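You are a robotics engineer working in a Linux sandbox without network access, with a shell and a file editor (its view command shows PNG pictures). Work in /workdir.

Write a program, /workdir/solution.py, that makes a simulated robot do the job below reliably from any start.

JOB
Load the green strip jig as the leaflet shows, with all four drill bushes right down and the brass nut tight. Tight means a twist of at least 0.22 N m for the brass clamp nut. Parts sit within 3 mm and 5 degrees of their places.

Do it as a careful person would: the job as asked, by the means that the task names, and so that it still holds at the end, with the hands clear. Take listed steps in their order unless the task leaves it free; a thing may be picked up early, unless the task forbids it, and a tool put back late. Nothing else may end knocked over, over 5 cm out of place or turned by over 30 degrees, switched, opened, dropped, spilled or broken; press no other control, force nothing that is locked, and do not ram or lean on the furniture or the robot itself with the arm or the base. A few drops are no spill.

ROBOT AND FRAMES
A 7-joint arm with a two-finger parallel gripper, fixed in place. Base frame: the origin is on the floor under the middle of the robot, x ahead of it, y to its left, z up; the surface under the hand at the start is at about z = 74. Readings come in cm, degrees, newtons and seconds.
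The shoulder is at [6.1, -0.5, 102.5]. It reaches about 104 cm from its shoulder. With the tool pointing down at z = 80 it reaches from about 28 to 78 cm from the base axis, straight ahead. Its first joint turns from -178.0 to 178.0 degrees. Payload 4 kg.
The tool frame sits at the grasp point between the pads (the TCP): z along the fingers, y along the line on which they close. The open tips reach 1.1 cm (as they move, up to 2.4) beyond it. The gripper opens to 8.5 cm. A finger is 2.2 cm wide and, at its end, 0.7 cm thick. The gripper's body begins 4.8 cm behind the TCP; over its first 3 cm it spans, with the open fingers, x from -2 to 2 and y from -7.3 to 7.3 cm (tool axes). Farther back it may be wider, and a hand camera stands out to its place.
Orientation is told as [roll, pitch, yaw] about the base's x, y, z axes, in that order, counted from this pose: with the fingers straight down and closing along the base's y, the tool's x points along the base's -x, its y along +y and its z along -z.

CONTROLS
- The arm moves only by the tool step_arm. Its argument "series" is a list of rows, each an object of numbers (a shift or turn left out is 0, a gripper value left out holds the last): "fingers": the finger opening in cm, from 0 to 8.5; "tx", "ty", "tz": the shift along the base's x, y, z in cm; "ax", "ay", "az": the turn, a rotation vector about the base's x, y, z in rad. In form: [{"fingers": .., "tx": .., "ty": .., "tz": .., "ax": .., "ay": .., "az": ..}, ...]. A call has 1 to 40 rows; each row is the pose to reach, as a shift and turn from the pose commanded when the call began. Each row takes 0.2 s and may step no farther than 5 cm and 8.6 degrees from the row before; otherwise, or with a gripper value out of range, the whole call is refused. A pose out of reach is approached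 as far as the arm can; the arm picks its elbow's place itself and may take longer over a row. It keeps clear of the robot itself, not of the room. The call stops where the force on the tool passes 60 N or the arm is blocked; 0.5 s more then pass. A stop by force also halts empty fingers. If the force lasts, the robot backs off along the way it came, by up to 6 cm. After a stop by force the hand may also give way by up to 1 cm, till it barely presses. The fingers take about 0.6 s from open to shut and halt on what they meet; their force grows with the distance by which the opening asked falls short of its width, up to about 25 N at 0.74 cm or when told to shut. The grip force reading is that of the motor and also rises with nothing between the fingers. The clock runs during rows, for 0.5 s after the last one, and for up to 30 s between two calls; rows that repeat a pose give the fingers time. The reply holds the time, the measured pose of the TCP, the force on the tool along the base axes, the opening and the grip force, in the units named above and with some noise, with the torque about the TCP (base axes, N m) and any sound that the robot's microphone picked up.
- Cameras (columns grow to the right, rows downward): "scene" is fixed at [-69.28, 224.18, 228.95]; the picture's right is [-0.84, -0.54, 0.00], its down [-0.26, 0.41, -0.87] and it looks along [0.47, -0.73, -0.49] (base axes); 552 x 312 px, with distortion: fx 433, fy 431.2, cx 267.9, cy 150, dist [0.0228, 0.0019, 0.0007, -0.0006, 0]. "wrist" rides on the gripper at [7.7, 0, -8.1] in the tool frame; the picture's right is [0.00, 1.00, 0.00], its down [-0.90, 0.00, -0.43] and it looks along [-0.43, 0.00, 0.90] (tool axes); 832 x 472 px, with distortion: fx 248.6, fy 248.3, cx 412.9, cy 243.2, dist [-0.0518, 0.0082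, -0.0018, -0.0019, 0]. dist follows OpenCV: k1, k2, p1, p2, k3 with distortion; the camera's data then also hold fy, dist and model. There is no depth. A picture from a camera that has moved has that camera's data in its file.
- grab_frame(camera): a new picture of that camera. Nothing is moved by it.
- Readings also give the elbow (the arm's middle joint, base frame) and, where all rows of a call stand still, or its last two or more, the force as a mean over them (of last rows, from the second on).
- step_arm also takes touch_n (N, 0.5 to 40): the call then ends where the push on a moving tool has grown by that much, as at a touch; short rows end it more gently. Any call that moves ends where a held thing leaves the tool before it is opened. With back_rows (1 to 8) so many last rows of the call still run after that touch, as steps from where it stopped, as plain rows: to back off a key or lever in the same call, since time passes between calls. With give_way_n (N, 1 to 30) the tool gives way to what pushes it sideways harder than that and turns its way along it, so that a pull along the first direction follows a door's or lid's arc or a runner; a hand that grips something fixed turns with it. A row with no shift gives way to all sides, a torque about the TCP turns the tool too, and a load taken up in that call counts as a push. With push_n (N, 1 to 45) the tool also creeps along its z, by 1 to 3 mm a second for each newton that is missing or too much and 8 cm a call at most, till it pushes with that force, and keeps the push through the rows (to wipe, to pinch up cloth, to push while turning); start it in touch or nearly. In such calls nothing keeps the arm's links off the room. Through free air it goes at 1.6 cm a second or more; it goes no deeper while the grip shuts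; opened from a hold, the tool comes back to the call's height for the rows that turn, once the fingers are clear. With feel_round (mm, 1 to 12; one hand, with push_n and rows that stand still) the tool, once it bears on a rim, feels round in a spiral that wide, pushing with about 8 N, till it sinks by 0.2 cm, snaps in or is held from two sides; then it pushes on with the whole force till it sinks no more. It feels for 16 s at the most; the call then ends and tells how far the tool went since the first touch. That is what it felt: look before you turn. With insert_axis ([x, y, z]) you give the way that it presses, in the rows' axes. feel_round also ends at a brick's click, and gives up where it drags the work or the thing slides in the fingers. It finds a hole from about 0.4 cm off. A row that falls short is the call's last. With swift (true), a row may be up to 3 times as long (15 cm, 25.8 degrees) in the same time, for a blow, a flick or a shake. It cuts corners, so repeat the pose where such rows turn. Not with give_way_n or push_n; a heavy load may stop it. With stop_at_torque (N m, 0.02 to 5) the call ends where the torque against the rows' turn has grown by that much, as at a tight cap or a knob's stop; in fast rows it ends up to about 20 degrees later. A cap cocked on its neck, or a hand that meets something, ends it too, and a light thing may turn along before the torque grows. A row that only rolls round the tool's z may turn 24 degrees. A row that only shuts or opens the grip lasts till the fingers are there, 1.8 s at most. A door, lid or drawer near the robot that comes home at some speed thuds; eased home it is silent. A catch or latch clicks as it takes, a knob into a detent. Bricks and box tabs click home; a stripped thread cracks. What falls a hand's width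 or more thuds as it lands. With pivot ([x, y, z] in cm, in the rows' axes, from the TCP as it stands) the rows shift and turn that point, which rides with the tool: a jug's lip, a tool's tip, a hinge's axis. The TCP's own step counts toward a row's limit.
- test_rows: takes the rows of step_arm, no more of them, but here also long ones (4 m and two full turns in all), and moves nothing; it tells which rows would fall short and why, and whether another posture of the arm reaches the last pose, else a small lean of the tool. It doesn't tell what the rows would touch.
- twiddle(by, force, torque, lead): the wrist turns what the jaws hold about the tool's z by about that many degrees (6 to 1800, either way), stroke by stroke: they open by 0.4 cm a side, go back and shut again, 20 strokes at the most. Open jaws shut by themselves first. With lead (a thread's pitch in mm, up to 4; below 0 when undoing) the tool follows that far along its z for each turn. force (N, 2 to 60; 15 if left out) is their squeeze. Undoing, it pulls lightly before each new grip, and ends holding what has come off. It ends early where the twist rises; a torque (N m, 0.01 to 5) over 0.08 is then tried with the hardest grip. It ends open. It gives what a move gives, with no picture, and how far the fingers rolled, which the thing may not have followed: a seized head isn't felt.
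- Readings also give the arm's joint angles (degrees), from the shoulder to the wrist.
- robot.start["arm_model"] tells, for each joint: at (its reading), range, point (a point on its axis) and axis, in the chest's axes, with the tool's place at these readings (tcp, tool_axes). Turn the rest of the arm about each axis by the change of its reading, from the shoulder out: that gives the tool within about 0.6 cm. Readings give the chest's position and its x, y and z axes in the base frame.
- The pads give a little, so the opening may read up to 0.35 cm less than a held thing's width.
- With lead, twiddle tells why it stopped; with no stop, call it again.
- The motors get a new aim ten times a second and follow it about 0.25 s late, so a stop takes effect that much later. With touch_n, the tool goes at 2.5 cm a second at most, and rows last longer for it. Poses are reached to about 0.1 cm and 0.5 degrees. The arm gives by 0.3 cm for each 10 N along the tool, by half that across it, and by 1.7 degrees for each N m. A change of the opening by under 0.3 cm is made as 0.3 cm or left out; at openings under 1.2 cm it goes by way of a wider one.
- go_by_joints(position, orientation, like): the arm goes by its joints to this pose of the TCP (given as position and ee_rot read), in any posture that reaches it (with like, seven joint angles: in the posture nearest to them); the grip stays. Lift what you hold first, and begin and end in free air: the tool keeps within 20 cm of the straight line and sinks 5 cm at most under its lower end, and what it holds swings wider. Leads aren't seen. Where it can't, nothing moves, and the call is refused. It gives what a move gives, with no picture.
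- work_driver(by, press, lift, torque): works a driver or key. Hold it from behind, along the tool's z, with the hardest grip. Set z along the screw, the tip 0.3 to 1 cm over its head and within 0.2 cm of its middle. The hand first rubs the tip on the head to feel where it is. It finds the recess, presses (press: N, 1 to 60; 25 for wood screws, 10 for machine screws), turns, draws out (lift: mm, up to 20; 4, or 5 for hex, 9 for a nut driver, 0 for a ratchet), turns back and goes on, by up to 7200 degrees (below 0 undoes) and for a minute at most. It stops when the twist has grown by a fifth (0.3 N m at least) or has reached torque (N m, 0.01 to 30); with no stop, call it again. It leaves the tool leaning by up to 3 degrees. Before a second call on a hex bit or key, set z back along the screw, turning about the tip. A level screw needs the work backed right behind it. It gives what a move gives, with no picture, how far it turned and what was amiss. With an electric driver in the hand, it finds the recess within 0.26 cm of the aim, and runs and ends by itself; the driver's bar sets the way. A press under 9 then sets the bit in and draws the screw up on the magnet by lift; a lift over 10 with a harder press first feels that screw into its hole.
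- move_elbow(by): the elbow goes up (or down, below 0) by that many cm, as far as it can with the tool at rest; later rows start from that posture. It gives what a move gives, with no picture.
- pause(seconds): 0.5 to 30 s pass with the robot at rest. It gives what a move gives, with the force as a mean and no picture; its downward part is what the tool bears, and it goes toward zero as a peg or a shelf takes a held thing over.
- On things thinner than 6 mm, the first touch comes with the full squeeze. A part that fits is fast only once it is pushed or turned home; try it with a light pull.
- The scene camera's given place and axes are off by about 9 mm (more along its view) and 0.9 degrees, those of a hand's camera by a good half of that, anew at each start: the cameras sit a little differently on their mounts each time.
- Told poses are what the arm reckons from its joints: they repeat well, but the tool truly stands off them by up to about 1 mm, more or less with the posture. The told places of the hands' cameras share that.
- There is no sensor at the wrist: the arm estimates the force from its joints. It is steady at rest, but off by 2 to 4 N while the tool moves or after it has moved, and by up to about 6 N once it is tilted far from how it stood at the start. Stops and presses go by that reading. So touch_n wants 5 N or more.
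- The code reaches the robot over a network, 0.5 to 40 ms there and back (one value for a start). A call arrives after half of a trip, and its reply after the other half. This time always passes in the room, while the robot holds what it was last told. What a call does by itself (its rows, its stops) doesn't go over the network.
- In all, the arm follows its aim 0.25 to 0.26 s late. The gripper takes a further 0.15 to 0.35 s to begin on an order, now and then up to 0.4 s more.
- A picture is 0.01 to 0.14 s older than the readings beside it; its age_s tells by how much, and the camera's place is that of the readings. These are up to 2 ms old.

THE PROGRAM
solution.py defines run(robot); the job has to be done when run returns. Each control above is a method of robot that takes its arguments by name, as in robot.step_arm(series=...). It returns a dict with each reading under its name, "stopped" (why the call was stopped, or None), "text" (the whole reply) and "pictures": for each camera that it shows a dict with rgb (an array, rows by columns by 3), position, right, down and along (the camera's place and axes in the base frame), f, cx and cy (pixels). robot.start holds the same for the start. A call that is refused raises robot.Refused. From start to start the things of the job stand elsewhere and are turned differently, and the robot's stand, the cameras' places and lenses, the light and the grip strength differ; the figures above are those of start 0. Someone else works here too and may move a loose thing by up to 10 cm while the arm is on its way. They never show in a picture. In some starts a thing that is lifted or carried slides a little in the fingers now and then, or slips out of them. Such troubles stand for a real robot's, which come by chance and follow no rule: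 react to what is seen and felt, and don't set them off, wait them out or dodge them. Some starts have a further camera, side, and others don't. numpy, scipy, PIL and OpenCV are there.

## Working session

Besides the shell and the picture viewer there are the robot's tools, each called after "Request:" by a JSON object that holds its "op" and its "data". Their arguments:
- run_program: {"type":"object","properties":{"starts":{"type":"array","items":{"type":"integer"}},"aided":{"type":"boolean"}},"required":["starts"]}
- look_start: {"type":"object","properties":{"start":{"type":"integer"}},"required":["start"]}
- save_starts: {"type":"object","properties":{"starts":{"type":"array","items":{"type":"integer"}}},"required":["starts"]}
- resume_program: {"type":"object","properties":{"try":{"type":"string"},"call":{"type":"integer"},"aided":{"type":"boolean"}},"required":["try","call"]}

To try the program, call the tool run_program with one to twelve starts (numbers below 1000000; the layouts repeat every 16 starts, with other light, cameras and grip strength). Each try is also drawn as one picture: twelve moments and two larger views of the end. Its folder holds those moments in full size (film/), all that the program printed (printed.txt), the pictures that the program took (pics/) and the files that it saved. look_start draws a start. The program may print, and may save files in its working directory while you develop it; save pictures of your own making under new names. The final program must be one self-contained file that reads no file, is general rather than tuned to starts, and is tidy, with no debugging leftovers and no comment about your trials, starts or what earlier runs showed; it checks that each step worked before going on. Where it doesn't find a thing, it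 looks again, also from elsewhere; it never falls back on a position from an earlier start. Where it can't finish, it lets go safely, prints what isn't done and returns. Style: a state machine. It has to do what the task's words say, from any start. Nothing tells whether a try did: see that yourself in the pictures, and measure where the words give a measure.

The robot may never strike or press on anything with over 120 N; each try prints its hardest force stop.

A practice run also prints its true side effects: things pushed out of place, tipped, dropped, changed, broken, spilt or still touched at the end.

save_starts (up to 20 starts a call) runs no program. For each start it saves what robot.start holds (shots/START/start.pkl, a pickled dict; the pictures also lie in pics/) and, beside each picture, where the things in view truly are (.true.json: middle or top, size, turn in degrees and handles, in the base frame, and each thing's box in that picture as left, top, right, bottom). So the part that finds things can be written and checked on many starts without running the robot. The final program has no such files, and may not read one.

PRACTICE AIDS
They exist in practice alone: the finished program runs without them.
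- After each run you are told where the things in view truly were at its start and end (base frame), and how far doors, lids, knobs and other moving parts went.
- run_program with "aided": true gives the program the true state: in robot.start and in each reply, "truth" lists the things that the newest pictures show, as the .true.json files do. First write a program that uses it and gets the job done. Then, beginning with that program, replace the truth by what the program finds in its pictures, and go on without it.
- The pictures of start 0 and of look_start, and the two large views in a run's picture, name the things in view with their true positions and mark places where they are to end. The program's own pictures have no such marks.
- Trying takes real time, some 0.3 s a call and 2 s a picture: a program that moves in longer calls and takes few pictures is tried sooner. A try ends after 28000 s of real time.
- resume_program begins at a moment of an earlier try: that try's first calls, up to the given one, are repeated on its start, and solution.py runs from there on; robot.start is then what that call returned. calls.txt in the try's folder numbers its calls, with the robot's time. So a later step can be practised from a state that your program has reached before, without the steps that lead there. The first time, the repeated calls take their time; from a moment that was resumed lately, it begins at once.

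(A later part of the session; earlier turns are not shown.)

```bash
cd /workdir/dev; cat src/60_arm.py; cat debug.py inject.py cfg.py data.py brief.sh; ls /workdir /workdir/runs 2>/dev/null | head -100; df -h /workdir
```

```text
# ---------------------------------------------------------------- the arm

DOWN = np.diag([-1.0, 1.0, -1.0, 1.0])    # the tool at roll, pitch and yaw 0
CAMERA_PLACE = np.array([7.7, 0.0, -8.1])
ALOFT = 112.0                             # a height at which the hand is clear of all that is on the bench
AZIMUTHS = (-150, 85)                     # beyond these the arm comes near the mast on its stand


class Stopped(Exception):
    """A step did not get to its end."""


def check(trouble):
    if trouble:
        raise Stopped(trouble)


def tool_pose(point, heading, pitch):
    """The tool with its camera side toward `heading` and its fingers pitched up toward that side."""
    return shift(*point) @ turn("z", heading + 180) @ turn("y", pitch) @ DOWN


def heading_of(tool):
    return bearing(tool[:3, 1]) + 90


def pitch_of(tool):
    return float(np.degrees(np.arctan2(tool[:3, 2] @ toward(heading_of(tool)), -tool[2, 2])))


def change(start, goal):
    """The shift and the rotation vector (rad) from one pose to another, along the base's axes."""
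    return np.concatenate([origin(goal) - origin(start), Rotation.from_matrix(goal[:3, :3] @ start[:3, :3].T).as_rotvec()])


def moved(pose, step):
    """The pose after a shift and a turn about its own origin, given along the base's axes."""
    return shift(*origin(pose)) @ nudge(step) @ shift(*-origin(pose)) @ pose


def row_to(start, goal):
    return dict(zip(("tx", "ty", "tz", "ax", "ay", "az"), change(start, goal).tolist()))


def eased(count):
    """Shares of a way, one for each of `count` rows, that start and end slowly."""
    speeds = np.minimum(np.minimum(np.arange(count) + 1, count - np.arange(count)), 3)
    return np.cumsum(speeds) / speeds.sum()


class Arm:
    def __init__(self, robot):
        self.robot, self.mount = robot, None
        self.note(robot.start)
        model = robot.start["arm_model"]
        joints = np.array(model["point"])
        self.shoulder = np.array(robot.start["chest position"]) + (*joints[0, :2], joints[1, 2])
        self.upper, self.fore, self.hand = np.linalg.norm(
            np.diff([joints[1], joints[3], joints[5], model["tcp"]], axis=0), axis=1)

    def note(self, reply):
        self.reply, self.opening, self.wrist = reply, reply["grip_width"], reply["joint angles"][6]
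        self.pose = shift(*reply["position"]) @ turn("xyz", reply["ee_rot"]) @ DOWN
        return reply.get("stopped")

    def azimuth(self, point):
        return bearing(point - self.shoulder)

    def radius(self, point):
        return float(np.hypot(*(point - self.shoulder)[:2]))

    def at(self, radius, azimuth, z):
        return self.shoulder * (1, 1, 0) + radius * toward(azimuth) + z * UP

    def spare_reach(self, tool):
        wrist = carry(tool, (0, 0, -self.hand))
        return self.upper + self.fore - 1.5 - np.linalg.norm(wrist - self.shoulder)

    def reaches(self, tool):
        """Whether the arm gets there with its elbow up and its wrist well inside its ranges."""
        line = carry(tool, (0, 0, -self.hand)) - self.shoulder
        length = np.linalg.norm(line)
        if length < 30 or self.spare_reach(tool) < 0 or not AZIMUTHS[0] < bearing(line) < AZIMUTHS[1]:
            return False
        rise = np.arctan2(line[2], np.hypot(*line[:2])) - np.arccos(
            (self.fore ** 2 + length ** 2 - self.upper ** 2) / (2 * self.fore * length))
        forearm = (np.cos(rise) * toward(bearing(line)) + np.sin(rise) * UP) @ tool[:3, :3]
        return 12 < angle_between(forearm, UP) < 110 and abs(bearing(forearm)) < 155

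    def swing(self, tool):
        """The tool's heading against the arm's azimuth; the last joint reads about the same."""
        return wrap(heading_of(tool) - self.azimuth(origin(tool)))

    def polar(self, tool):
        point = origin(tool)
        return np.array([self.radius(point), self.azimuth(point), point[2], self.swing(tool), pitch_of(tool)])

    def from_polar(self, values):
        radius, azimuth, z, swing, pitch = values
        return tool_pose(self.at(radius, azimuth, z), azimuth + swing, pitch)

    @property
    def wound_up(self):
        """Whether the wrist has flipped over or come to the end of its turn."""
        return self.reply["joint angles"][5] < 0 or abs(self.wrist) > 174

    def unwind(self, azimuth=None):
        """Draw up and in, and go to a posture with the elbow up and the wrist in the middle of its range."""
        here = self.azimuth(origin(self.pose))
        azimuth = here if azimuth is None else azimuth
        check(self.rise(min(ALOFT - self.pose[2, 3], 15)))
        check(self.slide(shift(*self.at(50, here, ALOFT) - origin(self.pose)) @ self.pose))
        self.note(self.robot.go_by_joints(position=self.at(50, azimuth, ALOFT).tolist(),
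                                          orientation=[0, 0, wrap(azimuth - 180)], like=[azimuth, 20, 0, 80, 0, 80, 0]))

    def follow(self, poses, **options):
        """Pass through the poses, one a row, and rest at the last.  Returns why it stopped, if it did."""
        start, rows = self.pose, []
        for i, pose in enumerate(poses):
            rows.append(row_to(start, pose))
            last = i == len(poses) - 1
            if last or len(rows) == 38 or np.linalg.norm(change(start, pose)[3:]) > 2.7:
                stopped = self.note(self.robot.step_arm(series=rows + rows[-1:] * last, **options))
                if stopped:
                    return stopped
                start, rows = pose, []
        return None

    def slide(self, goal, stride=2.0, **options):
        """Go straight to a pose, by at most `stride` a row."""
        step = change(self.pose, goal)
        length = max(np.linalg.norm(step[:3]) / stride, np.degrees(np.linalg.norm(step[3:])) / 7)
        return self.follow([moved(self.pose, share * step) for share in eased(int(length) + 3)], **options)

    def settle(self, goal):
        """Take out what is left of the error at a pose in free air."""
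        error = change(self.pose, goal)
        if np.linalg.norm(error[:3]) > 0.025 or np.degrees(np.linalg.norm(error[3:])) > 0.15:
            return self.slide(goal)
        return None

    def rise(self, height, stride=2.0):
        return self.slide(shift(z=height) @ self.pose, stride)

    def feel_down(self, z, force=6.0, stride=0.3):
        """Go straight down until the TCP is at height z or meets something."""
        return self.slide(shift(z=z - self.pose[2, 3]) @ self.pose, stride, touch_n=force)

    def fingers(self, opening):
        self.note(self.robot.step_arm(series=[{"fingers": float(min(opening, FULL_OPENING))}] * 3))

    def shoot(self):
        shot = Shot(self.robot.grab_frame(camera="wrist")["pictures"]["wrist"], self.pose, self.opening, self.mount)
        self.mount = shot.mount
        return shot



# ======== debug hook
import pickle, traceback, time, sys, resource
_L = open("log.txt", "w"); _S = []; _job = [None]; _n = [0]
def _f(x):
    if isinstance(x, Thing): return f"<{x.shape.name} {np.round(x.middle, 2).tolist()} y{bearing(x.pose[:3, 0]):.1f} t{x.tilt:.1f} s{x.score:.2f}>"
    if isinstance(x, np.ndarray) and x.shape == (6,): return str(np.round(x[:3], 2).tolist()) + str(np.round(np.degrees(x[3:]), 1).tolist())
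    if isinstance(x, np.ndarray): return str(np.round(x, 2).tolist())
    if isinstance(x, (list, tuple)): return "[" + " ".join(_f(y) for y in x) + "]"
    if isinstance(x, float): return f"{x:.2f}"
    if isinstance(x, Enum): return x.name
    return str(x).replace("\n", "; ")
def log(*a):
    print(f"c{_n[0]} p{len(_S)}", *map(_f, a), file=_L, flush=True)
class _Proxy:
    def __init__(s, robot): s._r = robot; s.start = robot.start; s.Refused = robot.Refused; s.truth = None; s.C = open("moves.txt", "w"); s.last = None
    def __getattr__(s, name):
        def call(**kw):
            _n[0] += 1
            r = getattr(s._r, name)(**kw)
            if name == "grab_frame":
                s.truth = r.get("truth"); s.pic = {k: v for k, v in r["pictures"]["wrist"].items() if k != "rgb"}
            else:
                print(_n[0], name, len(kw.get("series", [])), {k: v for k, v in kw.items() if k != "series"}, r["text"].replace("\n", "; "), file=s.C, flush=True)
                for line in r["text"].split("\n"):
                    if "sound" in line or "heard" in line: log("SOUND", line)
                if name == "twiddle": log("TWIDDLE", kw["by"], r["stopped"], r["fingers rolled"])
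                if "feel_round" in kw: log("FEEL", (r["stopped"] or "")[:60])
                if _job[0].state_now == "tighten" and s.last and s.last["grip_force"] > 5 > r["grip_force"]: log("TWIST", s.last["ft_torque"][2] - r["ft_torque"][2], s.last["grip_force"])
                s.last = r
            return r
        return call
def _wrap(owner, name, after):
    old = getattr(owner, name)
    def new(*a, **k):
        r = old(*a, **k); after(r, *a, **k); return r
    setattr(owner, name, new)
def _shot(shot, self):
    j = _job[0]; sc = j.scene
    pack = lambda T: [(t.shape.name, t.pose.copy(), t.score) for t in T]
    _S.append(dict(call=_n[0], pic=self.robot.pic, tool=shot.tool, opening=shot.opening, mount=shot.mount, truth=self.robot.truth,
                   scene=sc and (sc.bench, pack([sc.jig, sc.leaflet]), pack(sc.seated.values()), pack(sc.loose)),
                   held=pack([j.grip.held]) if j.grip else None, holding=j.holding))
_wrap(Arm, "shoot", _shot)
_wrap(Scene, "update", lambda r, s, *a: log("UPDATE", s.bench, s.jig, s.loose, [m.name for m in s.missing()]))
_wrap(Scene, "_find_on_top", lambda r, s, *a: log("ONTOP", [m.name for m in s.missing()]))
_wrap(Scene, "confirm", lambda r, s, shot, near: log("AIM", r, _job[0].part, edge_score(_job[0].part, [shot], s.others(_job[0].part)), _job[0].part.middle - near))
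_wrap(Job, "feel_top", lambda r, s, seat, foot: log("TOP", r, foot))
_wrap(Arm, "unwind", lambda r, s, *a: a or log("UNWIND"))
_wrap(Job, "divert", lambda r, s: log("DIVERT", s.grip.misses, Thing(s.grip.held.shape, s.grip.target)))
_fh = find_held
def find_held(held, shot):
    r = _fh(held, shot); log("HELD1", r.score, change(held.pose, r.pose)); return r
def _state(name):
    old = getattr(Job, name)
    def new(j):
        j.state_now = name; log("STATE", name.upper(), len(j.scene.seated) if j.scene else 0, j.round)
        try:
            r = old(j)
        except Exception as e:
            log("STOPPED", repr(e)[:150]); raise
        g = j.grip
        if name == "choose" and r is State.AIM: log("GRIP", j.part, j.arm.polar(g.tool), g.opening, g.cost, g.seat is not None, pitch_of(g.tool_at(g.target)))
        if name == "choose" and r is State.DRAG: log("DRAGPLAN", j.part, j.arm.polar(j.drag_plan[1]), j.drag_plan[2])
        if name == "take": log("HELD0", j.arm.opening, j.arm.reply["grip_force"])
        if name == "lower": log("LOWER", r, change(g.tool_at(g.target), j.arm.pose), j.arm.reply["wrist_force"])
        return r
    setattr(Job, name, new)
for _s in State:
    if _s is not State.DONE: _state(_s.name.lower())
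Job.state_now = None
_fit = fit
def fit(thing, shots, *a, **k):
    r = _fit(thing, shots, *a, **k)
    if _job[0].state_now == "inspect" or (_job[0].state_now == "take" and r.score > 0.2 and np.linalg.norm(r.middle - _job[0].part.middle) < 0.4 and np.linalg.norm(thing.middle - _job[0].part.middle) < 0.2): log("FIT", r, r.middle - thing.middle)
    return r
def run(robot):
    t0 = time.time(); c0 = time.process_time()
    _job[0] = Job(_Proxy(robot))
    try:
        _job[0].run()
    except Exception:
        log(traceback.format_exc()); print(traceback.format_exc()[-600:])
    finally:
        pickle.dump(_S, open("shots.pkl", "wb"))
        v = _job[0].visits
        print(f"{time.time() - t0:.0f}s cpu{time.process_time() - c0:.0f} {resource.getrusage(0).ru_maxrss // 1024}MB {_n[0]}c {len(_S)}p", " ".join(f"{k[0].name}{k[1]}x{n}" for k, n in v.items() if k[0].name in ("RECOVER", "SEARCH", "DRAG", "SWEEP") or n > 1 and k[0].name in ("LOWER", "PRESS", "SURVEY", "ORIENT", "TIGHTEN")))


# ======== practice of the recovery: let go of a part on purpose, on the move
_count = Counter(); _bring = Job.bring; _choose = Job.choose
def _bring2(job):
    sc, arm, grip = job.scene, job.arm, job.grip; k = len(sc.seated)
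    rng = np.random.default_rng(SEED * 1000 + k * 10 + _count[k] + 100000 * int(abs(sc.jig.middle[1]) + abs(sc.leaflet.middle[0])))
    if grip.seat and _count[k] < WHICH.get(k, 0) and np.linalg.norm((origin(arm.pose) - origin(grip.target))[:2]) > 4:
        _count[k] += 1
        way = plan_way(arm, sc, shift(z=OVER_JIG - grip.seat.foot) @ grip.tool_at(grip.target), grip.held)
        near = [i for i, p in enumerate(way) if np.linalg.norm((origin(p) - origin(grip.target))[:2]) < NEAR]
        i = max(int(rng.choice(near[:-2] if len(near) > 3 else near)) - 3, 0)
        if i > 25: arm.follow(way[:i - 20]); way, i = way[i - 20:], 20
        rows = [row_to(arm.pose, p) for p in way[:i + 5]]
        rows[i]["fingers"] = float(grip.width + 1.2)
        arm.note(arm.robot.step_arm(series=rows)); arm.robot.pause(seconds=1.5)
        log("MODE", "path"); log("INJECT", Thing(grip.held.shape, way[min(i + 2, len(way) - 1)] @ grip.held.pose))
        raise Stopped("let go for practice")
    return _bring(job)
Job.bring = _bring2
Job.slipped = lambda job: job.holding and (job.arm.opening < job.grip.width - 0.5 or job.arm.reply["grip_force"] < 3)
Job.choose = lambda job: State.DONE if len(job.scene.seated) >= UNTIL else _choose(job)
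SEED=1; WHICH={0:3,1:3}; NEAR=14; UNTIL=2
import sys,pickle,glob,os,time
sys.path.insert(0,'/workdir/dev')
os.system('cd /workdir/dev; cat src/*.py > sol.py')
from sol import *
import sol
SETS=sorted([os.path.basename(p) for p in glob.glob('/workdir/runs/009_*')+glob.glob('/workdir/runs/010_*')],key=lambda s:int(s.split('start')[1])%16)
def tool_of(r):
    T=shift(*r['position']); T[:3,:3]=Rotation.from_euler('xyz',r['ee_rot'],degrees=True).as_matrix()@np.diag([-1.,1,-1]); return T
def raw(run): return [pickle.load(open(f,'rb')) for f in sorted(glob.glob(f'/workdir/runs/{run}/snap*pkl'))]
def shots_of(D,mount=None):
    S=[]
    for d in D:
        S.append(Shot(d['pic'],tool_of(d['reading']),d['reading']['grip_width'],mount)); mount=S[0].mount
    return S
def truth_of(D):
    T={}
    for d in D:
        for t in d['truth'] or []: T[(t['name'],round(t['centre'][0]),round(t['centre'][1]))]=t
    return list(T.values())
def cal(run):
    return pickle.load(open('/workdir/dev/cal.pkl','rb'))[run]
def loadset(run):
    D=raw(run); m,b=cal(run); return shots_of(D,m),b,truth_of(D)
def save(im,name='v.png'): cv2.imwrite('/workdir/dev/'+name,im[...,::-1] if im.ndim==3 else im)
def draw(shot,things,scale=1,others=None,img=None):
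    im=cv2.resize(shot.rgb if img is None else img,None,fx=scale,fy=scale,interpolation=cv2.INTER_CUBIC)
    for t in things:
        _,px,_=visible_edges(t,shot,things if others is None else others)
        for p in px: cv2.circle(im,tuple(((p+0.5)*scale*16-8).round().astype(int)),10 if scale>2 else 6,(255,0,255),-1,cv2.LINE_AA,4)
    return im
def crop(shot,things,P,half,out=300,others=None,gamma=1):
    c=shot.pixels(np.array(P,float)); hp=half*shot.lens[0,0]/((np.array(P)-shot.eye)@shot.camera[:3,2]); s=out/2/hp
    M=np.array([[s,0,out/2-s*c[0]],[0,s,out/2-s*c[1]]]); im=cv2.warpAffine(shot.rgb,M,(out,out),flags=cv2.INTER_CUBIC)
    if gamma!=1: im=(255*(im/255.)**gamma).astype(np.uint8)
    for t in things:
        _,px,_=visible_edges(t,shot,things if others is None else others)
        for p in px: cv2.circle(im,tuple(((M[:,:2]@p+M[:,2])*16).round().astype(int)),14,(255,0,255),-1,cv2.LINE_AA,4)
    return im
def sheet(ims,cols,name='v.png'):
    ims=list(ims)
    while len(ims)%cols: ims.append(ims[0]*0)
    save(np.vstack([np.hstack(ims[i:i+cols]) for i in range(0,len(ims),cols)]),name)
def label(im,t): im=np.ascontiguousarray(im); cv2.putText(im,t,(3,13),0,0.45,(0,0,0),3); cv2.putText(im,t,(3,13),0,0.45,(255,255,0),1); return im
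NAME={'steel wear strip':STRIP,'blue bush plate':PLATE,'large drill bush':LARGE,'small drill bush':SMALL,'clamp collar':COLLAR,'brass clamp nut':NUT,'drill bush block':BLOCK}
def true_things(run,S,b,T,refit=True):
    th=[]
    for x in T:
        if x['name'] in NAME and x['tilt']<5:
            sh=NAME[x['name']]; th.append(Thing(sh,shift(*x['centre'][:2],x['foot_top_z'][0]-74+b)@turn('z',x['yaw'])))
    th.append(Thing(JIG,pickle.load(open('/workdir/dev/jigs.pkl','rb'))[run]))
    if refit: th=[fit(t,S,[o for o in th if o is not t]) for t in th]
    return th
class FakeRobot:
    def __init__(s): s.start=pickle.load(open('/workdir/shots/0/start.pkl','rb'))
SH={s.name:s for s in (STRIP,PLATE,LARGE,SMALL,COLLAR,NUT,BLOCK)}
def scene_of(run):
    b,j,l,L=pickle.load(open('/workdir/dev/scenes.pkl','rb'))[run]; sc=Scene(b,Thing(JIG,j),Thing(LEAFLET,l)); sc.loose=[Thing(SH[n],p,0.5) for n,p in L]; return sc
SH.update({s.name:s for s in (JIG,LEAFLET)})
def unpack(L): return [Thing(SH[n],p,s) for n,p,s in L]
class Rec:
    def __init__(s,run):
        s.run=run; s.D=pickle.load(open(f'/workdir/runs/{run}/shots.pkl','rb')); s.mount=s.D[-1]['mount']; s.files=sorted(glob.glob(f'/workdir/runs/{run}/pics/*_wrist.png'),key=lambda f:int(os.path.basename(f).split('_')[0]))[-len(s.D):]
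    def shot(s,p):
        "p: 1-based as in log"
        d=s.D[p-1]; pic=dict(d['pic']); pic['rgb']=cv2.imread(s.files[p-1])[...,::-1]
        return Shot(pic,d['tool'],d['opening'],s.mount)
    def scene(s,p):
        b,f,se,lo=s.D[p-1]['scene']; sc=Scene(b,*unpack(f)); sc.seated=dict(zip(SEATS,unpack(se))); sc.loose=unpack(lo); return sc
    def held(s,p):
        h=unpack(s.D[p-1]['held'])[0]; return Thing(h.shape,s.D[p-1]['tool']@h.pose)
    def truth(s,p): return s.D[p-1]['truth']
#!/bin/bash
cd /workdir/runs
for r in $(ls -d $1* | sort -V); do python3 - $r <<'P'
import sys,re
o=[]; tw=[]; lo=1
for l in open(sys.argv[1]+'/log.txt'):
    m=re.match(r'c\d+ p(\d+) (\S+) (.*)',l)
    if not m: o.append(l.strip()[:100]); continue
    p,k,t=m.groups()
    if k=='LOWER':
        z=eval(re.search(r'\[.*?\]',t).group())[2]; o.append(f'L{z}'+('' if t.startswith('REL') else '!'))
    elif k=='TOP': e,f=map(float,t.split()); o.append(f'T{e}')
    elif k=='TWIDDLE': o.append('tw'+('!' if 'twist' in t else ''))
    elif k=='TWIST': tw.append(t.split()[0]); g=t.split()[1]
    elif k=='STOPPED': o.append(f"[p{p} {re.sub(r'Stopped..(stopped in row .*?: )?','',t)[:28]}]")
    elif k in('FEEL','DIVERT','ONTOP','SOUND','UNWIND'): o.append(k)
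    elif k=='MODE': o.append('\n  '+t)
    elif k=='STATE' and t.split()[0] in('SWEEP','DRAG'): o.append(t.split()[0])
    elif k=='FIT': lo=min(lo,float(re.search(r' s([0-9.]+)>',t)[1]))
s=re.sub(r'L-?0\.0\d? T-?0\.0\d? ','. ',' '.join(o))
print(sys.argv[1],s,f'twist{len(tw)}:{tw[-1]}/{g}' if tw else '',f'minfit{lo}')
P
done
/workdir:
dev
pics
runs
shots
solution.py
start0

/workdir/runs:
002_start0
004_start0
005_start0
006_start0
007_start0
008_start0
009_start11
009_start13
009_start4
009_start5
009_start7
009_start8
010_start16
010_start17
010_start18
010_start19
010_start22
010_start25
010_start26
010_start28
010_start30
010_start31
011_start0
012_start1
012_start2
012_start3
012_start4
012_start5
012_start6
013_start10
013_start11
013_start12
013_start13
013_start14
013_start15
013_start16
013_start22
013_start34
013_start7
013_start8
013_start9
014_start15
015_start15
016_start13
016_start34
016_start5
016_start7
017_start13
018_start0
018_start14
018_start4
018_start9
019_start0
020_start11
020_start14
020_start2
020_start4
020_start5
020_start7
021_start2
022_start0
022_start13
022_start2
022_start3
022_start5
022_start7
023_start2
024_start0
024_start13
024_start2
024_start3
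024_start5
024_start7
Filesystem      Size  Used Avail Use% Mounted on
/dev/vda        252G  4.7G   77G   6% /
```

```bash
cd /workdir/runs; grep -E "DRAGPLAN|GRIP|INJECT|STOPPED" 024_start5/log.txt | cut -c1-200; echo; grep -E "DRAGPLAN" 024_start3/log.txt 024_start13/log.txt 024_start0/log.txt 024_start2/log.txt 024_start7/log.txt| cut -c1-200; cat /workdir/dev/t19.py
```

```text
c38 p16 GRIP <steel strip [53.51, 17.54, 74.7] y159.5 t0.0 s0.68> [50.65, 20.28, 76.6, -40.82, 0.0] 5.80 0.31 True 0.00
c49 p18 INJECT <steel strip [63.21, 11.88, 83.08] y122.1 t0.0 s0.00>
c59 p22 GRIP <steel strip [60.03, 13.35, 74.7] y128.3 t0.0 s0.62> [55.67, 13.88, 76.6, -65.55, 0.0] 5.80 0.31 True 0.00
c70 p24 INJECT <steel strip [66.01, 9.32, 83.37] y107.6 t0.0 s0.00>
c80 p28 GRIP <steel strip [62.21, 11.57, 75.69] y111.0 t11.6 s0.66> [57.17, 13.12, 77.46, -82.12, 0.0] 5.80 1.42 True -4.75
c91 p30 INJECT <steel strip [64.98, 9.79, 81.83] y104.3 t3.1 s0.00>
c101 p34 GRIP <steel strip [61.19, 10.85, 74.7] y97.7 t0.0 s0.60> [56.25, 11.13, 76.6, 86.54, 0.0] 5.80 0.29 True 0.00
c123 p37 GRIP <blue plate [79.69, 29.15, 74.8] y59.9 t0.0 s0.57> [78.98, 21.43, 76.85, 38.51, 24.0] 5.80 3.29 True 24.00
c134 p39 INJECT <blue plate [75.4, 13.7, 83.7] y-101.9 t0.0 s0.00>
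c144 p43 DRAGPLAN <blue plate [78.38, 16.9, 74.8] y88.8 t0.0 s0.52> [75.25, 12.97, 76.74, -14.14, 8.0] [-0.04, -2.0, 0.0]
c161 p48 DRAGPLAN <blue plate [78.34, 14.49, 74.8] y88.9 t0.0 s0.55> [74.71, 11.18, 76.74, -12.29, 8.0] [1.28, -3.26, 0.0]
c178 p53 DRAGPLAN <blue plate [79.87, 11.16, 74.8] y88.8 t0.0 s0.60> [75.46, 8.5, 76.86, -9.68, 16.0] [1.38, -1.44, 0.0]
c195 p58 DRAGPLAN <blue plate [81.55, 9.59, 74.8] y88.9 t0.0 s0.60> [76.91, 7.16, 76.86, -8.24, 16.0] [-0.8, -1.83, 0.0]
c239 p75 DRAGPLAN <blue plate [80.66, 7.47, 74.8] y89.1 t0.0 s0.57> [75.79, 5.65, 76.86, -6.57, 16.0] [0.03, 2.0, 0.0]
c265 p84 DRAGPLAN <blue plate [80.73, 9.65, 74.8] y89.1 t0.0 s0.56> [76.11, 7.28, 76.86, -8.14, 16.0] [-0.03, -2.0, 0.0]
c282 p89 DRAGPLAN <blue plate [80.83, 7.68, 74.8] y89.3 t0.0 s0.57> [75.99, 5.8, 76.86, -6.55, 16.0] [0.03, 2.0, 0.0]
c299 p94 DRAGPLAN <blue plate [81.05, 9.72, 74.8] y89.4 t0.0 s0.59> [76.44, 7.3, 76.86, -7.92, 16.0] [0.02, 2.0, 0.0]
c316 p99 DRAGPLAN <blue plate [81.21, 11.99, 74.8] y89.5 t0.0 s0.61> [76.92, 8.97, 76.86, -9.49, 16.0] [-0.02, -2.0, 0.0]
c333 p104 DRAGPLAN <blue plate [81.28, 9.65, 74.8] y89.4 t0.0 s0.60> [76.66, 7.23, 76.86, -7.81, 16.0] [0.02, 2.0, 0.0]
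c377 p121 DRAGPLAN <blue plate [81.41, 11.98, 74.79] y89.6 t0.0 s0.59> [77.11, 8.94, 76.84, -9.3, 16.0] [-0.78, -1.84, 0.0]
c499 p171 DRAGPLAN <blue plate [80.5, 9.8, 74.79] y89.5 t0.0 s0.57> [75.9, 7.42, 76.84, -7.94, 16.0] [0.78, 1.84, 0.0]
c516 p176 DRAGPLAN <blue plate [81.54, 11.99, 74.79] y89.6 t0.0 s0.60> [77.25, 8.93, 76.84, -9.32, 16.0] [-0.78, -1.84, 0.0]
c533 p181 DRAGPLAN <blue plate [80.63, 9.72, 74.79] y89.9 t0.0 s0.58> [76.02, 7.35, 76.84, -7.48, 16.0] [-0.0, -2.0, 0.0]
c550 p186 DRAGPLAN <blue plate [80.77, 7.63, 74.79] y89.6 t0.0 s0.56> [75.92, 5.77, 76.84, -6.15, 16.0] [0.01, 2.0, 0.0]

024_start3/log.txt:c59 p22 DRAGPLAN <steel strip [57.91, 28.75, 76.02] y84.8 t90.2 s0.64> [59.33, 28.99, 79.12, -34.22, 0.0] [-3.49, 0.32, 0.0]
024_start3/log.txt:c140 p42 DRAGPLAN <blue plate [68.97, 51.35, 74.79] y112.2 t0.0 s0.64> [81.78, 39.09, 76.93, -16.84, 24.0] [-12.96, -5.3, 0.0]
024_start3/log.txt:c153 p47 DRAGPLAN <blue plate [71.6, 41.99, 74.79] y112.0 t0.0 s0.62> [78.62, 32.52, 76.84, -10.51, 16.0] [-8.75, 3.71, 0.0]
024_start3/log.txt:c254 p78 DRAGPLAN <blue plate [76.6, 32.73, 74.79] y123.3 t0.0 s0.67> [78.55, 24.96, 76.84, 8.38, 16.0] [3.76, -19.64, 0.0]
024_start13/log.txt:c68 p25 DRAGPLAN <steel strip [53.36, 38.69, 74.67] y92.3 t0.0 s0.62> [61.16, 39.24, 76.36, -36.92, 0.0] [-3.5, -0.14, 0.0]
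024_start13/log.txt:c239 p77 DRAGPLAN <blue plate [68.27, 44.91, 74.75] y94.9 t0.0 s0.52> [77.43, 35.51, 76.81, -30.59, 16.0] [2.3, -4.44, 0.0]
024_start0/log.txt:c101 p34 DRAGPLAN <steel strip [58.41, 15.64, 74.63] y83.8 t0.0 s0.61> [54.7, 16.62, 76.32, -22.84, 0.0] [-3.48, 0.38, 0.0]
024_start2/log.txt:c59 p22 DRAGPLAN <steel strip [53.6, 24.51, 74.69] y92.0 t0.0 s0.54> [53.54, 27.28, 76.38, -25.28, 0.0] [-3.5, -0.12, 0.0]
024_start2/log.txt:c93 p31 DRAGPLAN <steel strip [53.28, 23.44, 74.69] y91.5 t0.0 s0.56> [52.77, 26.41, 76.38, -24.89, 0.0] [-2.0, -0.05, 0.0]
024_start2/log.txt:c176 p55 DRAGPLAN <blue plate [57.05, 57.49, 74.75] y150.7 t0.0 s0.55> [77.64, 48.54, 76.8, 12.18, 16.0] [-4.65, -8.29, 0.0]
024_start2/log.txt:c258 p82 DRAGPLAN <blue plate [71.7, 34.91, 74.75] y124.5 t0.0 s0.48> [75.34, 28.09, 76.68, 6.4, 8.0] [-0.91, -4.92, 0.0]
024_start7/log.txt:c123 p37 DRAGPLAN <blue plate [66.28, -60.51, 74.7] y8.1 t0.0 s0.49> [85.53, -45.16, 76.95, -36.72, 40.0] [-9.42, 15.92, 0.0]
"planner on synthetic poses"
from data import *
rng=np.random.default_rng(int(sys.argv[1])); arm=Arm(FakeRobot()); bad=0
for k in range(int(sys.argv[2])):
    run=SETS[rng.integers(16)]; sc=scene_of(run); i=rng.integers(2,8); t0=time.time()
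    for seat in SEATS[:i]:
        sc.loose.remove(sc.loose_of(seat.shape)[0]); sc.seated[seat]=Thing(seat.shape,sc.place_of(seat))
    seat=SEATS[i]; p=sc.loose_of(seat.shape)[0]; tilt=rng.choice(RESTS[seat.shape]); mode=rng.choice(['free','free','wall','top'])
    for _ in range(20000):
        P=arm.at(rng.uniform(35,90),arm.azimuth(sc.jig.middle)+rng.uniform(-50,50),sc.bench)
        if mode=='top':
            h=rng.choice([sc.jig,sc.seated[SEATS[1]],sc.loose_of(BLOCK)[0]]); B=h.shape.solids[0]; P=carry(h.pose,(*rng.uniform(B.low[:2],B.high[:2]),B.high[2]+0.02))
        p.pose=shift(*P)@turn('z',rng.uniform(0,360))@resting(p.shape,tilt)
        gap=min(p.gap_to(o) for o in sc.others(p))
        if gap>0 and carry(inverse(sc.leaflet.pose@inverse(LEAFLET_STAND)),P)[0]<-1 and (mode!='wall' or gap<0.3): break
    out=[]; d=f"{run[4:]} {mode} {p.shape.name[:5]} t{tilt} r{arm.radius(P):.0f} z{P[2]-sc.bench:.1f} jig{carry(inverse(sc.jig.pose),P)[:2].round(1)} leaf{sc.leaflet.distance(P):.0f} gap{gap:.1f}"; p0=p.pose
    for _ in range(5):
        g=grip_to_seat(arm,sc,p,seat)
        if g: out.append(f'SEAT p{pitch_of(g.tool):.0f}>{pitch_of(g.tool_at(g.target)):.0f} c{g.cost:.0f}'); break
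        g=grip_to_spare_place(arm,sc,p)
        if not g: out.append('NO PLAN'); break
        p.pose=g.target; out.append(f"t{p.tilt:.0f} p{pitch_of(g.tool):.0f}>{pitch_of(g.tool_at(g.target)):.0f} c{g.cost:.0f}")
    if 'SEAT' not in out[-1] or len(out)>2 or len(sys.argv)>3: print(d,f'{time.time()-t0:.0f}s',' | '.join(out),flush=True)
```

```bash
cd /workdir/dev; cat src/30_pictures.py src/40_finding.py
```

```text
# ---------------------------------------------------------------- pictures

EDGE_CONTRAST = 0.035    # slope of the log colour, per pixel, that counts as half an edge


def edge_tensor(tones):
    """The sums over the colours of gx * gx, gx * gy and gy * gy."""
    gx = cv2.Scharr(tones, cv2.CV_32F, 1, 0, scale=1 / 32)
    gy = cv2.Scharr(tones, cv2.CV_32F, 0, 1, scale=1 / 32)
    total = np.ones((1, 3), np.float32)
    return [cv2.transform(product, total) for product in (gx * gx, gx * gy, gy * gy)]


def sample(image, pixels):
    pixels = np.asarray(pixels, np.float32)
    return cv2.remap(image, pixels[..., 0], pixels[..., 1], cv2.INTER_LINEAR, borderMode=cv2.BORDER_REPLICATE)


class Shot:
    """A picture of the hand's camera, freed of distortion, with the tool's pose."""

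    def __init__(self, picture, tool, opening, mount=None):
        self.tool, self.opening = tool, opening
        self.lens = np.array([[picture["f"], 0, picture["cx"]],
                              [0, picture.get("fy", picture["f"]), picture["cy"]], [0, 0, 1.0]])
        rgb = np.ascontiguousarray(picture["rgb"], np.uint8)
        self.size = rgb.shape[1::-1]
        maps = cv2.initUndistortRectifyMap(self.lens, np.array(picture.get("dist", [0.0] * 5), float),
                                           None, self.lens, self.size, cv2.CV_32FC1)
        self.rgb = cv2.remap(rgb, *maps, cv2.INTER_CUBIC, borderMode=cv2.BORDER_REPLICATE)
        self.tensor = cv2.merge(edge_tensor(self.tones))
        # The told axes of the camera, set at the TCP; the mount leads from there to the camera.
        self.stem = shift(*origin(tool))
        self.stem[:3, :3] = Rotation.from_matrix(
            np.column_stack([picture["right"], picture["down"], picture["along"]])).as_matrix()
        self.mount_at(shift(*carry(inverse(self.stem), picture["position"])) if mount is None else mount)

    @property
    def tones(self):
        """Brightness, redness (red against blue) and greenness, on a log scale."""
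        logs = np.log(cv2.GaussianBlur(self.rgb.astype(np.float32), (0, 0), 0.6) + 20)
        return cv2.transform(logs, np.float32([[0.3, 0.5, 0.2], [1, 0, -1], [-0.5, 1, -0.5]]))

    def mount_at(self, mount):
        self.mount = mount
        self.camera = self.stem @ mount
        self.eye = origin(self.camera)
        self.matrix = self.lens @ inverse(self.camera)[:3]
        self.clear = self._clear_of_fingers()

    def _clear_of_fingers(self):
        mask = np.zeros(self.size[::-1], np.uint8)
        mask[3:-3, 3:-3] = 1
        for box in finger_boxes(self.opening):
            self._blank(mask, carry(self.tool, box.surface(5)))
        return cv2.erode(mask, np.ones((5, 5), np.uint8))

    def _blank(self, mask, points):
        points = points[(points - self.eye) @ self.camera[:3, 2] > 0.5]
        if len(points):
            cv2.fillConvexPoly(mask, cv2.convexHull(self.pixels(points).round().astype(np.int32)), 0)

    def clear_of(self, things):
        """The pixels that show neither the fingers nor any of these things."""
        mask = self.clear.copy()
        for thing in things:
            for solid in thing.shape.solids:
                self._blank(mask, carry(thing.pose, solid.surface(3)))
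        return cv2.erode(mask, np.ones((5, 5), np.uint8))

    def pixels(self, points):
        rays = points @ self.matrix[:, :3].T + self.matrix[:, 3]
        return rays[..., :2] / np.maximum(rays[..., 2:], 1e-3)

    def shows(self, points):
        column, row = np.clip(self.pixels(points), 0, np.subtract(self.size, 1)).round().astype(int).T
        return (self.clear[row, column] > 0) & ((points - self.eye) @ self.camera[:3, 2] > 1)

    def flatten(self, image, grid, z, without=()):
        """The image as it falls on the level plane at height z, and where that is valid."""
        warp = self.matrix @ np.array([[grid.step, 0, grid.low[0]], [0, grid.step, grid.low[1]], [0, 0, z], [0, 0, 1]])
        flat = cv2.warpPerspective(image, warp, grid.size, flags=cv2.INTER_LINEAR | cv2.WARP_INVERSE_MAP,
                                   borderMode=cv2.BORDER_REPLICATE)
        valid = cv2.warpPerspective(self.clear_of(without), warp, grid.size,
                                    flags=cv2.INTER_NEAREST | cv2.WARP_INVERSE_MAP)
        return flat, (valid > 0) & (warp[2, 0] * grid.columns + warp[2, 1] * grid.rows + warp[2, 2] > 1)


class Grid:
    """A map of the bench as seen from above: columns run along x, rows along y."""

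    def __init__(self, low, high, step):
        self.low, self.step = np.array(low[:2], float), step
        self.size = tuple(int(n) for n in np.ceil((np.array(high[:2]) - self.low) / step))
        self.columns = np.arange(self.size[0], dtype=np.float32)[None]
        self.rows = np.arange(self.size[1], dtype=np.float32)[:, None]

    def points(self, cells, z):
        cells = np.asarray(cells, float)
        return np.concatenate([self.low + self.step * cells, np.full(cells.shape[:-1] + (1,), z)], -1)

    def cells(self, points):
        return (np.asarray(points)[..., :2] - self.low) / self.step

    def holds(self, point):
        return bool(np.all((self.cells(point) > 0) & (self.cells(point) < self.size)))

    def away_from(self, point):
        column, row = self.cells(point).astype(np.float32)
        return np.hypot(self.columns - column, self.rows - row) * np.float32(self.step)


def match_grain(shots, bench, coarse):
    """Patches of the bench top that two shots share: both shots' indices and camera rays."""
    eyes = np.array([shot.eye for shot in shots])
    grid = Grid(eyes.min(0) - 30, eyes.max(0) + 30, 0.11)
    maps = []
    for shot in shots:
        flat, valid = shot.flatten(np.ascontiguousarray(shot.tones[..., 0]), grid, bench)
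        grain = cv2.GaussianBlur(flat, (0, 0), 0.8) - cv2.GaussianBlur(flat, (0, 0), 6)
        valid &= grid.away_from(shot.eye) < 1.2 * (shot.eye[2] - bench)
        maps.append((np.clip(grain * 600 + 128, 0, 255).astype(np.uint8),
                     cv2.erode(valid.astype(np.uint8), np.ones((35, 35), np.uint8), borderValue=0)))
    pairs, cells = [], []
    for i, j in itertools.combinations(range(len(shots)), 2):
        left, top, width, height = cv2.boundingRect(maps[i][1] & maps[j][1])
        if min(width, height) < 60:
            continue
        window = np.s_[top - 17:top + height + 17, left - 17:left + width + 17]
        first, second = maps[i][0][window].copy(), maps[j][0][window].copy()
        here = cv2.goodFeaturesToTrack(first, 60, 0.005, 20, mask=maps[i][1][window] & maps[j][1][window], blockSize=13)
        if here is None:
            continue
        there, tracked, _ = cv2.calcOpticalFlowPyrLK(first, second, here, None, winSize=(25, 25), maxLevel=2 * coarse)
        for a, b in zip(here[tracked > 0], there[tracked > 0]):
            if np.abs(a - b).max() < (30 if coarse else 3):
                patches = (cv2.getRectSubPix(first, (25, 25), a.tolist()),
                           cv2.getRectSubPix(second, (25, 25), np.clip(b, 0, (width + 33, height + 33)).tolist()))
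                if cv2.matchTemplate(*patches, cv2.TM_CCOEFF_NORMED)[0, 0] > 0.8:
                    pairs.append((i, j))
                    cells.append(np.array([a, b]) + (left - 17, top - 17))
    pairs = np.array(pairs, int).reshape(-1, 2)
    points = grid.points(np.reshape(cells, (-1, 2, 2)), bench)
    axes = np.array([shot.camera[:3, :3] for shot in shots])
    return pairs, np.einsum("npij,npi->npj", axes[pairs], points - eyes[pairs])


def calibrate(shots, bench):
    """Find the camera's true mount and the bench's height from the grain of the wood.

    The shots are given the new mount.  Returns the height, or None if too little matched.
    """
    told, stems = shots[0].mount, np.array([shot.stem for shot in shots])
    guess = np.zeros(7)
    for coarse in (True, True, False):
        pairs, rays = match_grain(shots, bench + guess[6], coarse)
        if len(pairs) < 80:
            return None

        def gaps(values):
            cameras = (stems @ told @ nudge(values))[pairs]
            world, eyes = np.einsum("npij,npj->npi", cameras[..., :3, :3], rays), cameras[..., :3, 3]
            hits = eyes + world * (bench + values[6] - eyes[..., 2:]) / world[..., 2:]
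            return (hits[:, 0, :2] - hits[:, 1, :2]).ravel()

        for scale in (0.15, 0.03):
            guess = least_squares(gaps, guess, loss="cauchy", f_scale=scale).x
        for shot in shots:
            shot.mount_at(told @ nudge(guess))
    return bench + guess[6] if np.median(np.abs(gaps(guess))) < 0.1 else None


# ---------------------------------------------------------------- finding things by their edges

LEVEL = np.eye(6)[[0, 1, 5]]    # the freedoms of a thing on a level surface: x, y and yaw
FOUND = 0.31                    # the score from which a thing counts as seen; bare wood gives about 0.1
PLAIN = 0.4                     # the score that it takes for a thing beyond those that the job wants
SURE = 0.5                      # the score from which no other reading of its edges is tried
STILL_THERE = 0.23              # the score that will do for a thing that is expected
BARE = 0.09                     # the most relief that bare wood shows


def visible_edges(thing, shot, others=()):
    """A thing's edge points in view: places, pixels and their normals in the picture."""
    points, tangents = thing.shape.outline(carry(inverse(thing.pose), shot.eye))
    points, tangents = carry(thing.pose, points), tangents @ thing.pose[:3, :3].T
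    keep = shot.shows(points)
    sight = (thing.middle - shot.eye) / np.linalg.norm(thing.middle - shot.eye)
    for other in others:
        aside = np.linalg.norm(np.cross(other.middle - shot.eye, sight))
        if keep.any() and aside < other.shape.radius + thing.shape.radius:
            keep &= ~other.hides(points, shot.eye)
    points, tangents = points[keep], tangents[keep]
    pixels = shot.pixels(points)
    run = shot.pixels(points + 0.01 * tangents) - pixels
    return points, pixels, run[:, ::-1] * (1, -1) / (np.linalg.norm(run, axis=1, keepdims=True) + 1e-9)


def without_edges(shot, things):
    """A copy of a shot with the edges of known things rubbed out."""
    known = np.zeros(shot.size[::-1], np.uint8)
    for thing in things:
        _, pixels, normals = visible_edges(thing, shot, things)
        run = 2.5 * normals[:, ::-1] * (1, -1)
        cv2.polylines(known, np.stack([pixels - run, pixels + run], 1).round().astype(np.int32), False, 1, 2)
    rest = copy.copy(shot)
    rest.tensor = shot.tensor * (known == 0)[..., None]
    return rest


def nearest_edges(shot, pixels, normals, width):
    """For each point, the gap in pixels to the best edge of the picture nearby, and its merit (0 to 1)."""
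    offsets = 0.5 * np.arange(-round(5 * width) - 1, round(5 * width) + 2)
    xx, xy, yy = np.moveaxis(sample(shot.tensor, pixels[:, None] + offsets[:, None] * normals[:, None]), -1, 0)
    nx, ny = normals[:, :1], normals[:, 1:]
    across = np.maximum(xx * nx * nx + 2 * xy * nx * ny + yy * ny * ny, 0)
    match = np.maximum(2 * across - xx - yy, 0) / (xx + yy + EDGE_CONTRAST ** 2)
    left, middle, right = np.sqrt(across[:, :-2]), np.sqrt(across[:, 1:-1]), np.sqrt(across[:, 2:])
    merit = ((middle > left) & (middle >= right)) * (match * np.exp(-0.5 * (offsets / width) ** 2))[:, 1:-1]
    best = np.arange(len(pixels)), merit.argmax(1)
    bend = np.minimum(left[best] - 2 * middle[best] + right[best], -1e-9)
    return offsets[best[1] + 1] + 0.25 * np.clip((left[best] - right[best]) / bend, -1, 1), merit[best]


def edge_pull(shot, points, pixels, normals):
    """By how many pixels each edge moves across itself for a cm along x, y and z."""
    return np.stack([((shot.pixels(points + 0.01 * axis) - pixels) * normals).sum(1) * 100 for axis in np.eye(3)], 1)


def edge_score(thing, shots, others=()):
    """The mean merit of a thing's edges, near shots counting for more; low if only those of one direction are there."""
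    seen, expected = np.zeros((2, 2)), 6 * np.eye(2)
    for shot in shots:
        points, pixels, normals = visible_edges(thing, shot, others)
        if len(points):
            weight = (25 / max(np.linalg.norm(thing.middle - shot.eye), 15)) ** 2
            across = edge_pull(shot, points, pixels, normals)[:, :2]
            across /= np.linalg.norm(across, axis=1, keepdims=True) + 1e-9
            seen += weight * (across.T * nearest_edges(shot, pixels, normals, 0.8)[1]) @ across
            expected += weight * across.T @ across
    return min(seen.trace() / expected.trace(), 1.5 * np.linalg.eigvals(np.linalg.solve(expected, seen)).real.min())


def fit(thing, shots, others=(), freedoms=LEVEL, slack=(3, 2, 1.5, 1, 1)):
    """Move a thing until its edges lie on those in the shots; `slack` is the search width in pixels.

    Each freedom is a shift and a rotation vector about the thing's middle.
    """
    thing = Thing(thing.shape, thing.pose)
    shots = [shot for shot in shots if shot.shows(thing.surface).any()]
    for width in slack:
        centre, found = thing.middle, []
        for shot in shots:
            points, pixels, normals = visible_edges(thing, shot, others)
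            if len(points):
                pull = edge_pull(shot, points, pixels, normals)
                slopes = np.hstack([pull, np.cross(points - centre, pull)]) @ freedoms.T
                found.append((slopes, *nearest_edges(shot, pixels, normals, width)))
        if not found:
            break
        slopes, gaps, merits = map(np.concatenate, zip(*found))
        step = np.zeros(len(freedoms))
        for _ in range(4):
            weighted = slopes.T * merits / (1 + ((gaps - slopes @ step) / (0.6 * width)) ** 2)
            step = np.linalg.solve(weighted @ slopes + 20 * np.eye(len(step)), weighted @ gaps)
        thing.pose = shift(*centre) @ nudge(step @ freedoms) @ shift(*-centre) @ thing.pose
    thing.score = edge_score(thing, shots, others)
    return thing


def scan(things, axes, reach, shots, without=(), count=4):
    """Try each thing at all shifts up to `reach` along two axes, and return the likeliest."""
    steps = spread(-reach, reach, 0.15)
    shifts = np.stack(np.meshgrid(steps, steps), -1).reshape(-1, 2) @ np.asarray(axes, float)
    totals, counts = np.zeros((len(things), len(shifts))), np.full((len(things), 1), 12.0)
    for shot in shots:
        xx, xy, yy = cv2.split(shot.tensor)
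        scale = shot.clear_of(without) / (xx + yy + EDGE_CONTRAST ** 2)
        directions = cv2.merge([(xx - yy) * scale, 2 * xy * scale])
        for i, thing in enumerate(things):
            points, _, normals = visible_edges(thing, shot)
            points, normals = points[::1 + len(points) // 100], normals[::1 + len(points) // 100]
            if len(points):
                doubled = np.column_stack([normals[:, 0] ** 2 - normals[:, 1] ** 2, 2 * normals.prod(1)])
                seen = sample(directions, shot.pixels(points + shifts[:, None]))
                totals[i] += seen.reshape(len(shifts), -1) @ doubled.ravel()
                counts[i] += len(points)
    scores = totals / counts
    return [Thing(things[i].shape, shift(*shifts[scores[i].argmax()]) @ things[i].pose, scores[i].max())
            for i in np.argsort(-scores.max(1))[:count]]


def direction_map(shots, grid, z):
    """The edges on the level plane at height z, agreed between the shots, as exp(2i * angle)."""
    total = np.zeros(grid.size[::-1], np.complex64)
    weights = np.zeros(grid.size[::-1], np.float32)
    for shot in shots:
        flat, valid = shot.flatten(shot.tones, grid, z)
        height = np.float32(shot.eye[2] - z)
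        squared = grid.away_from(shot.eye) ** 2 + height ** 2
        weight = valid * (height / squared) ** 2
        xx, xy, yy = edge_tensor(flat)
        faint = np.float32(EDGE_CONTRAST * grid.step * shot.lens[0, 0]) ** 2 / squared
        total += (xx - yy + np.complex64(2j) * xy) * (weight / (xx + yy + faint))
        weights += weight
    return total / (weights + np.float32(2e-4))


def relief_map(shots, grid, z, without):
    """How much the shots disagree about the plane at height z; NaN where fewer than two show it."""
    sums, squares = np.zeros((2, *grid.size[::-1], 3), np.float32)
    weights, squared_weights = np.zeros((2, *grid.size[::-1], 1), np.float32)
    wide = (int(6 / grid.step),) * 2
    for shot in shots:
        flat, valid = shot.flatten(shot.tones, grid, z, without)
        height, away = np.float32(shot.eye[2] - z), grid.away_from(shot.eye)
        mask = (valid & (away < 1.6 * height)).astype(np.float32)[..., None]
        detail = (cv2.GaussianBlur(flat, (0, 0), 0.15 / grid.step)
                  - cv2.blur(flat * mask, wide) / (cv2.blur(mask, wide)[..., None] + np.float32(1e-6)))
        weight = mask * (height / (away ** 2 + height ** 2))[..., None]
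        sums += weight * detail
        squares += weight * detail ** 2
        weights += weight
        squared_weights += weight ** 2
    spare = weights ** 2 - squared_weights
    relief = np.sqrt(np.maximum((squares * weights - sums ** 2) / (spare + 1e-12), 0).sum(-1))
    return np.where(spare[..., 0] > 0.1 * weights[..., 0] ** 2, relief, np.nan)


def peaks(image, grid, apart):
    """The cells (column, row) that are the highest within `apart`, highest first."""
    rows, columns = np.nonzero(image == ndimage.maximum_filter(image, int(2 * apart / grid.step) | 1))
    order = np.argsort(-image[rows, columns])
    return np.column_stack([columns[order], rows[order]])


def lumps(shots, grid, z, known):
    """The points of the plane at height z where something stands that is not known."""
    raised = np.clip(np.nan_to_num(relief_map(shots, grid, z, known)) - BARE, 0, BARE) / BARE
    image = cv2.GaussianBlur(raised, (0, 0), 0.7 / grid.step) - cv2.GaussianBlur(raised, (0, 0), 3 / grid.step)
    return [grid.points((column, row), z) for column, row in peaks(image, grid, 1.5)[:12] if image[row, column] > 0.2]


def sweep(image, grid, places, stamp, yaws, count):
    """Slide and turn a stamp over a map.  Returns the best (score, pose), best first.

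    The stamp's values stand at `places` (x + iy); complex values are directions and turn with it.
    """
    places = places / grid.step
    size = [fft.next_fast_len(n + int(np.abs(places).max()) + 2) for n in image.shape]
    spectrum = fft.fft2(image, size)
    best, best_yaw = np.full(image.shape, -1, np.float32), np.zeros(image.shape, np.float32)
    for yaw in yaws:
        spin = np.exp(1j * np.radians(yaw))
        kernel, cells = np.zeros(size, np.complex64), (places * spin).round()
        np.add.at(kernel, (cells.imag.astype(int), cells.real.astype(int)),
                  stamp * spin ** 2 if np.iscomplexobj(stamp) else stamp)
        score = fft.ifft2(spectrum * fft.fft2(kernel).conj()).real[:grid.size[1], :grid.size[0]]
        best_yaw[score > best] = yaw
        np.maximum(best, score, out=best)
    return [(float(best[row, column]), shift(*grid.points((column, row), 0)) @ turn("z", best_yaw[row, column]))
            for column, row in peaks(best, grid, 0.8)[:count]]


@functools.cache
def resting(shape, tilt):
    """The pose of a shape on z = 0, its middle over the origin: a round one tilted toward x, a bar about x."""
    pose = turn("y" if shape.round else "x", tilt) @ shift(*-shape.middle)
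    return shift(z=-carry(pose, shape.surface)[:, 2].min()) @ pose


def guesses_by_top(shape, shots, grid, floor, count, tilt=0):
    """Where the top edges in the shots suggest a shape that rests on the level `floor`."""
    rest = resting(shape, tilt)
    top = carry(rest, shape.solids[0].surface(5))[:, 2].max()
    points, tangents = shape.outline(carry(inverse(rest), 1000 * UP))
    points, tangents = carry(rest, points), tangents @ rest[:3, :3].T
    keep = (np.abs(points[:, 2] - top) < 0.75) & (np.abs(tangents[:, 2]) < 0.5)
    stamp = -(tangents[keep] @ (1, 1j, 0)) ** 2 / keep.sum()
    yaws = [0] if shape.round else np.arange(0, 360 if shape is BLOCK else 180, 45 / shape.length)
    found = sweep(direction_map(shots, grid, floor + top), grid, points[keep] @ (1, 1j, 0), stamp, yaws, count)
    return [Thing(shape, shift(z=floor) @ pose @ rest, score) for score, pose in found if score > 0.3]


def resting_guesses(shapes, point, shots, without=()):
    """The likeliest ways in which round shapes rest on the level of a point, near that point."""
    near = [shot for shot in shots if shot.shows(point[None] + UP)[0]]
    near = sorted(near, key=lambda shot: np.linalg.norm(shot.eye - point))[:4]
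    things = [Thing(shape, shift(*point) @ turn("z", yaw) @ resting(shape, tilt)) for shape in shapes
              for tilt in RESTS[shape] for yaw in (range(0, 360, 15) if tilt % 180 else [0])]
    return scan(things, np.eye(3)[:2], 1.8, near, without, 12)


def best_of(things):
    """The thing with the highest score, or None if none counts as seen."""
    return max((thing for thing in things if thing.score > FOUND), key=lambda thing: thing.score, default=None)


def area_under(shots, margin, step):
    eyes = np.array([shot.eye for shot in shots])
    return Grid(eyes.min(0) - margin, eyes.max(0) + margin, step)


def find_jig(shots, bench):
    guesses = guesses_by_top(JIG, shots, area_under(shots, 30, 0.17), bench, 4)
    return best_of(fit(guess, shots, slack=(4, 3, 2, 1.5, 1)) for guess in guesses)


def find_leaflet(shots, bench, facing):
    """The leaflet, by the step from wood to paper along its lower edge; it stands toward `facing`."""
    grid = area_under(shots, 55, 0.5)
    maps = [shot.flatten(cv2.blur(shot.tones @ np.float32([1, -2, 0]), (3, 3)), grid, bench) for shot in shots]
    seen = sum(valid.astype(np.float32) for _, valid in maps)
    paleness = sum(flat * valid for flat, valid in maps) / np.maximum(seen, 1)
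    wood = np.median(paleness[(seen > 0) & (grid.away_from(np.mean([shot.eye for shot in shots], 0)) < 20)])
    paleness = np.clip(paleness - wood, -0.3, 0.7) * (seen > 0)
    half = LEAFLET.width / 2
    paper = (spread(0, 3, 0.5)[:, None] + 1j * spread(-half, half, 0.5)).ravel()
    around = (spread(-3, 3, 0.5)[:, None] + 1j * spread(-half - 4, half + 4, 0.5)).ravel()
    around = around[(around.real < 0) | (np.abs(around.imag) > half + 1)]
    stamp = np.concatenate([np.full(len(paper), 1 / len(paper)), np.full(len(around), -1 / len(around))])
    guesses = sweep(paleness, grid, np.concatenate([paper, around]), stamp, facing + np.arange(-80, 81, 2), 4)
    return best_of(fit(Thing(LEAFLET, shift(z=bench) @ pose @ shift(y=aside) @ LEAFLET_STAND), shots, slack=(9, 6, 4, 3, 2, 1.5))
                   for _, pose in guesses for aside in (-2, 0, 2))


def find_gripped(part, shot):
    """The part just gripped, as the shot shows it; None if it is not where it was thought to lie."""
    def in_place(thing):
        return np.linalg.norm(thing.middle - part.middle) < 0.7

    alongs = [0] if part.shape.round else np.arange(-10, 10.1, 0.5)
    seen = max((fit(Thing(part.shape, part.pose @ shift(along)), [shot]) for along in alongs),
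               key=lambda thing: thing.score + 0.05 * in_place(thing))
    return seen if seen.score > STILL_THERE and in_place(seen) else None


def find_held(held, shot):
    """The part between the pads, which may have slid since it was `held`, in the tool's frame.

    A round part can only sink; a bar can also shift along the pads and turn between them.
    """
    x, y, z = shot.tool[:3, :3].T
    guesses = [Thing(held.shape, shift(z=drop) @ shot.tool @ held.pose) for drop in (0, -0.3, -0.6, -0.9, 0.3)]
    freedoms = np.eye(6)[[2]]
    if not held.shape.round:
        freedoms = np.array([[*x, 0, 0, 0], [*z, 0, 0, 0], [0, 0, 0, *y]])
        pads = shift(z=finger_tip(shot.opening) - 0.6)
        turned = [shot.tool @ pads @ turn("y", angle) @ inverse(pads) @ held.pose for angle in range(-30, 31, 3)]
        guesses += scan([Thing(held.shape, pose) for pose in turned], (x, z), 1.2, [shot])
    fits = [fit(guess, [shot], freedoms=freedoms) for guess in guesses]
    seen = max(fits, key=lambda thing: thing.score + 0.03 * (thing is fits[0]))
    return Thing(held.shape, inverse(shot.tool) @ seen.pose, seen.score)
```

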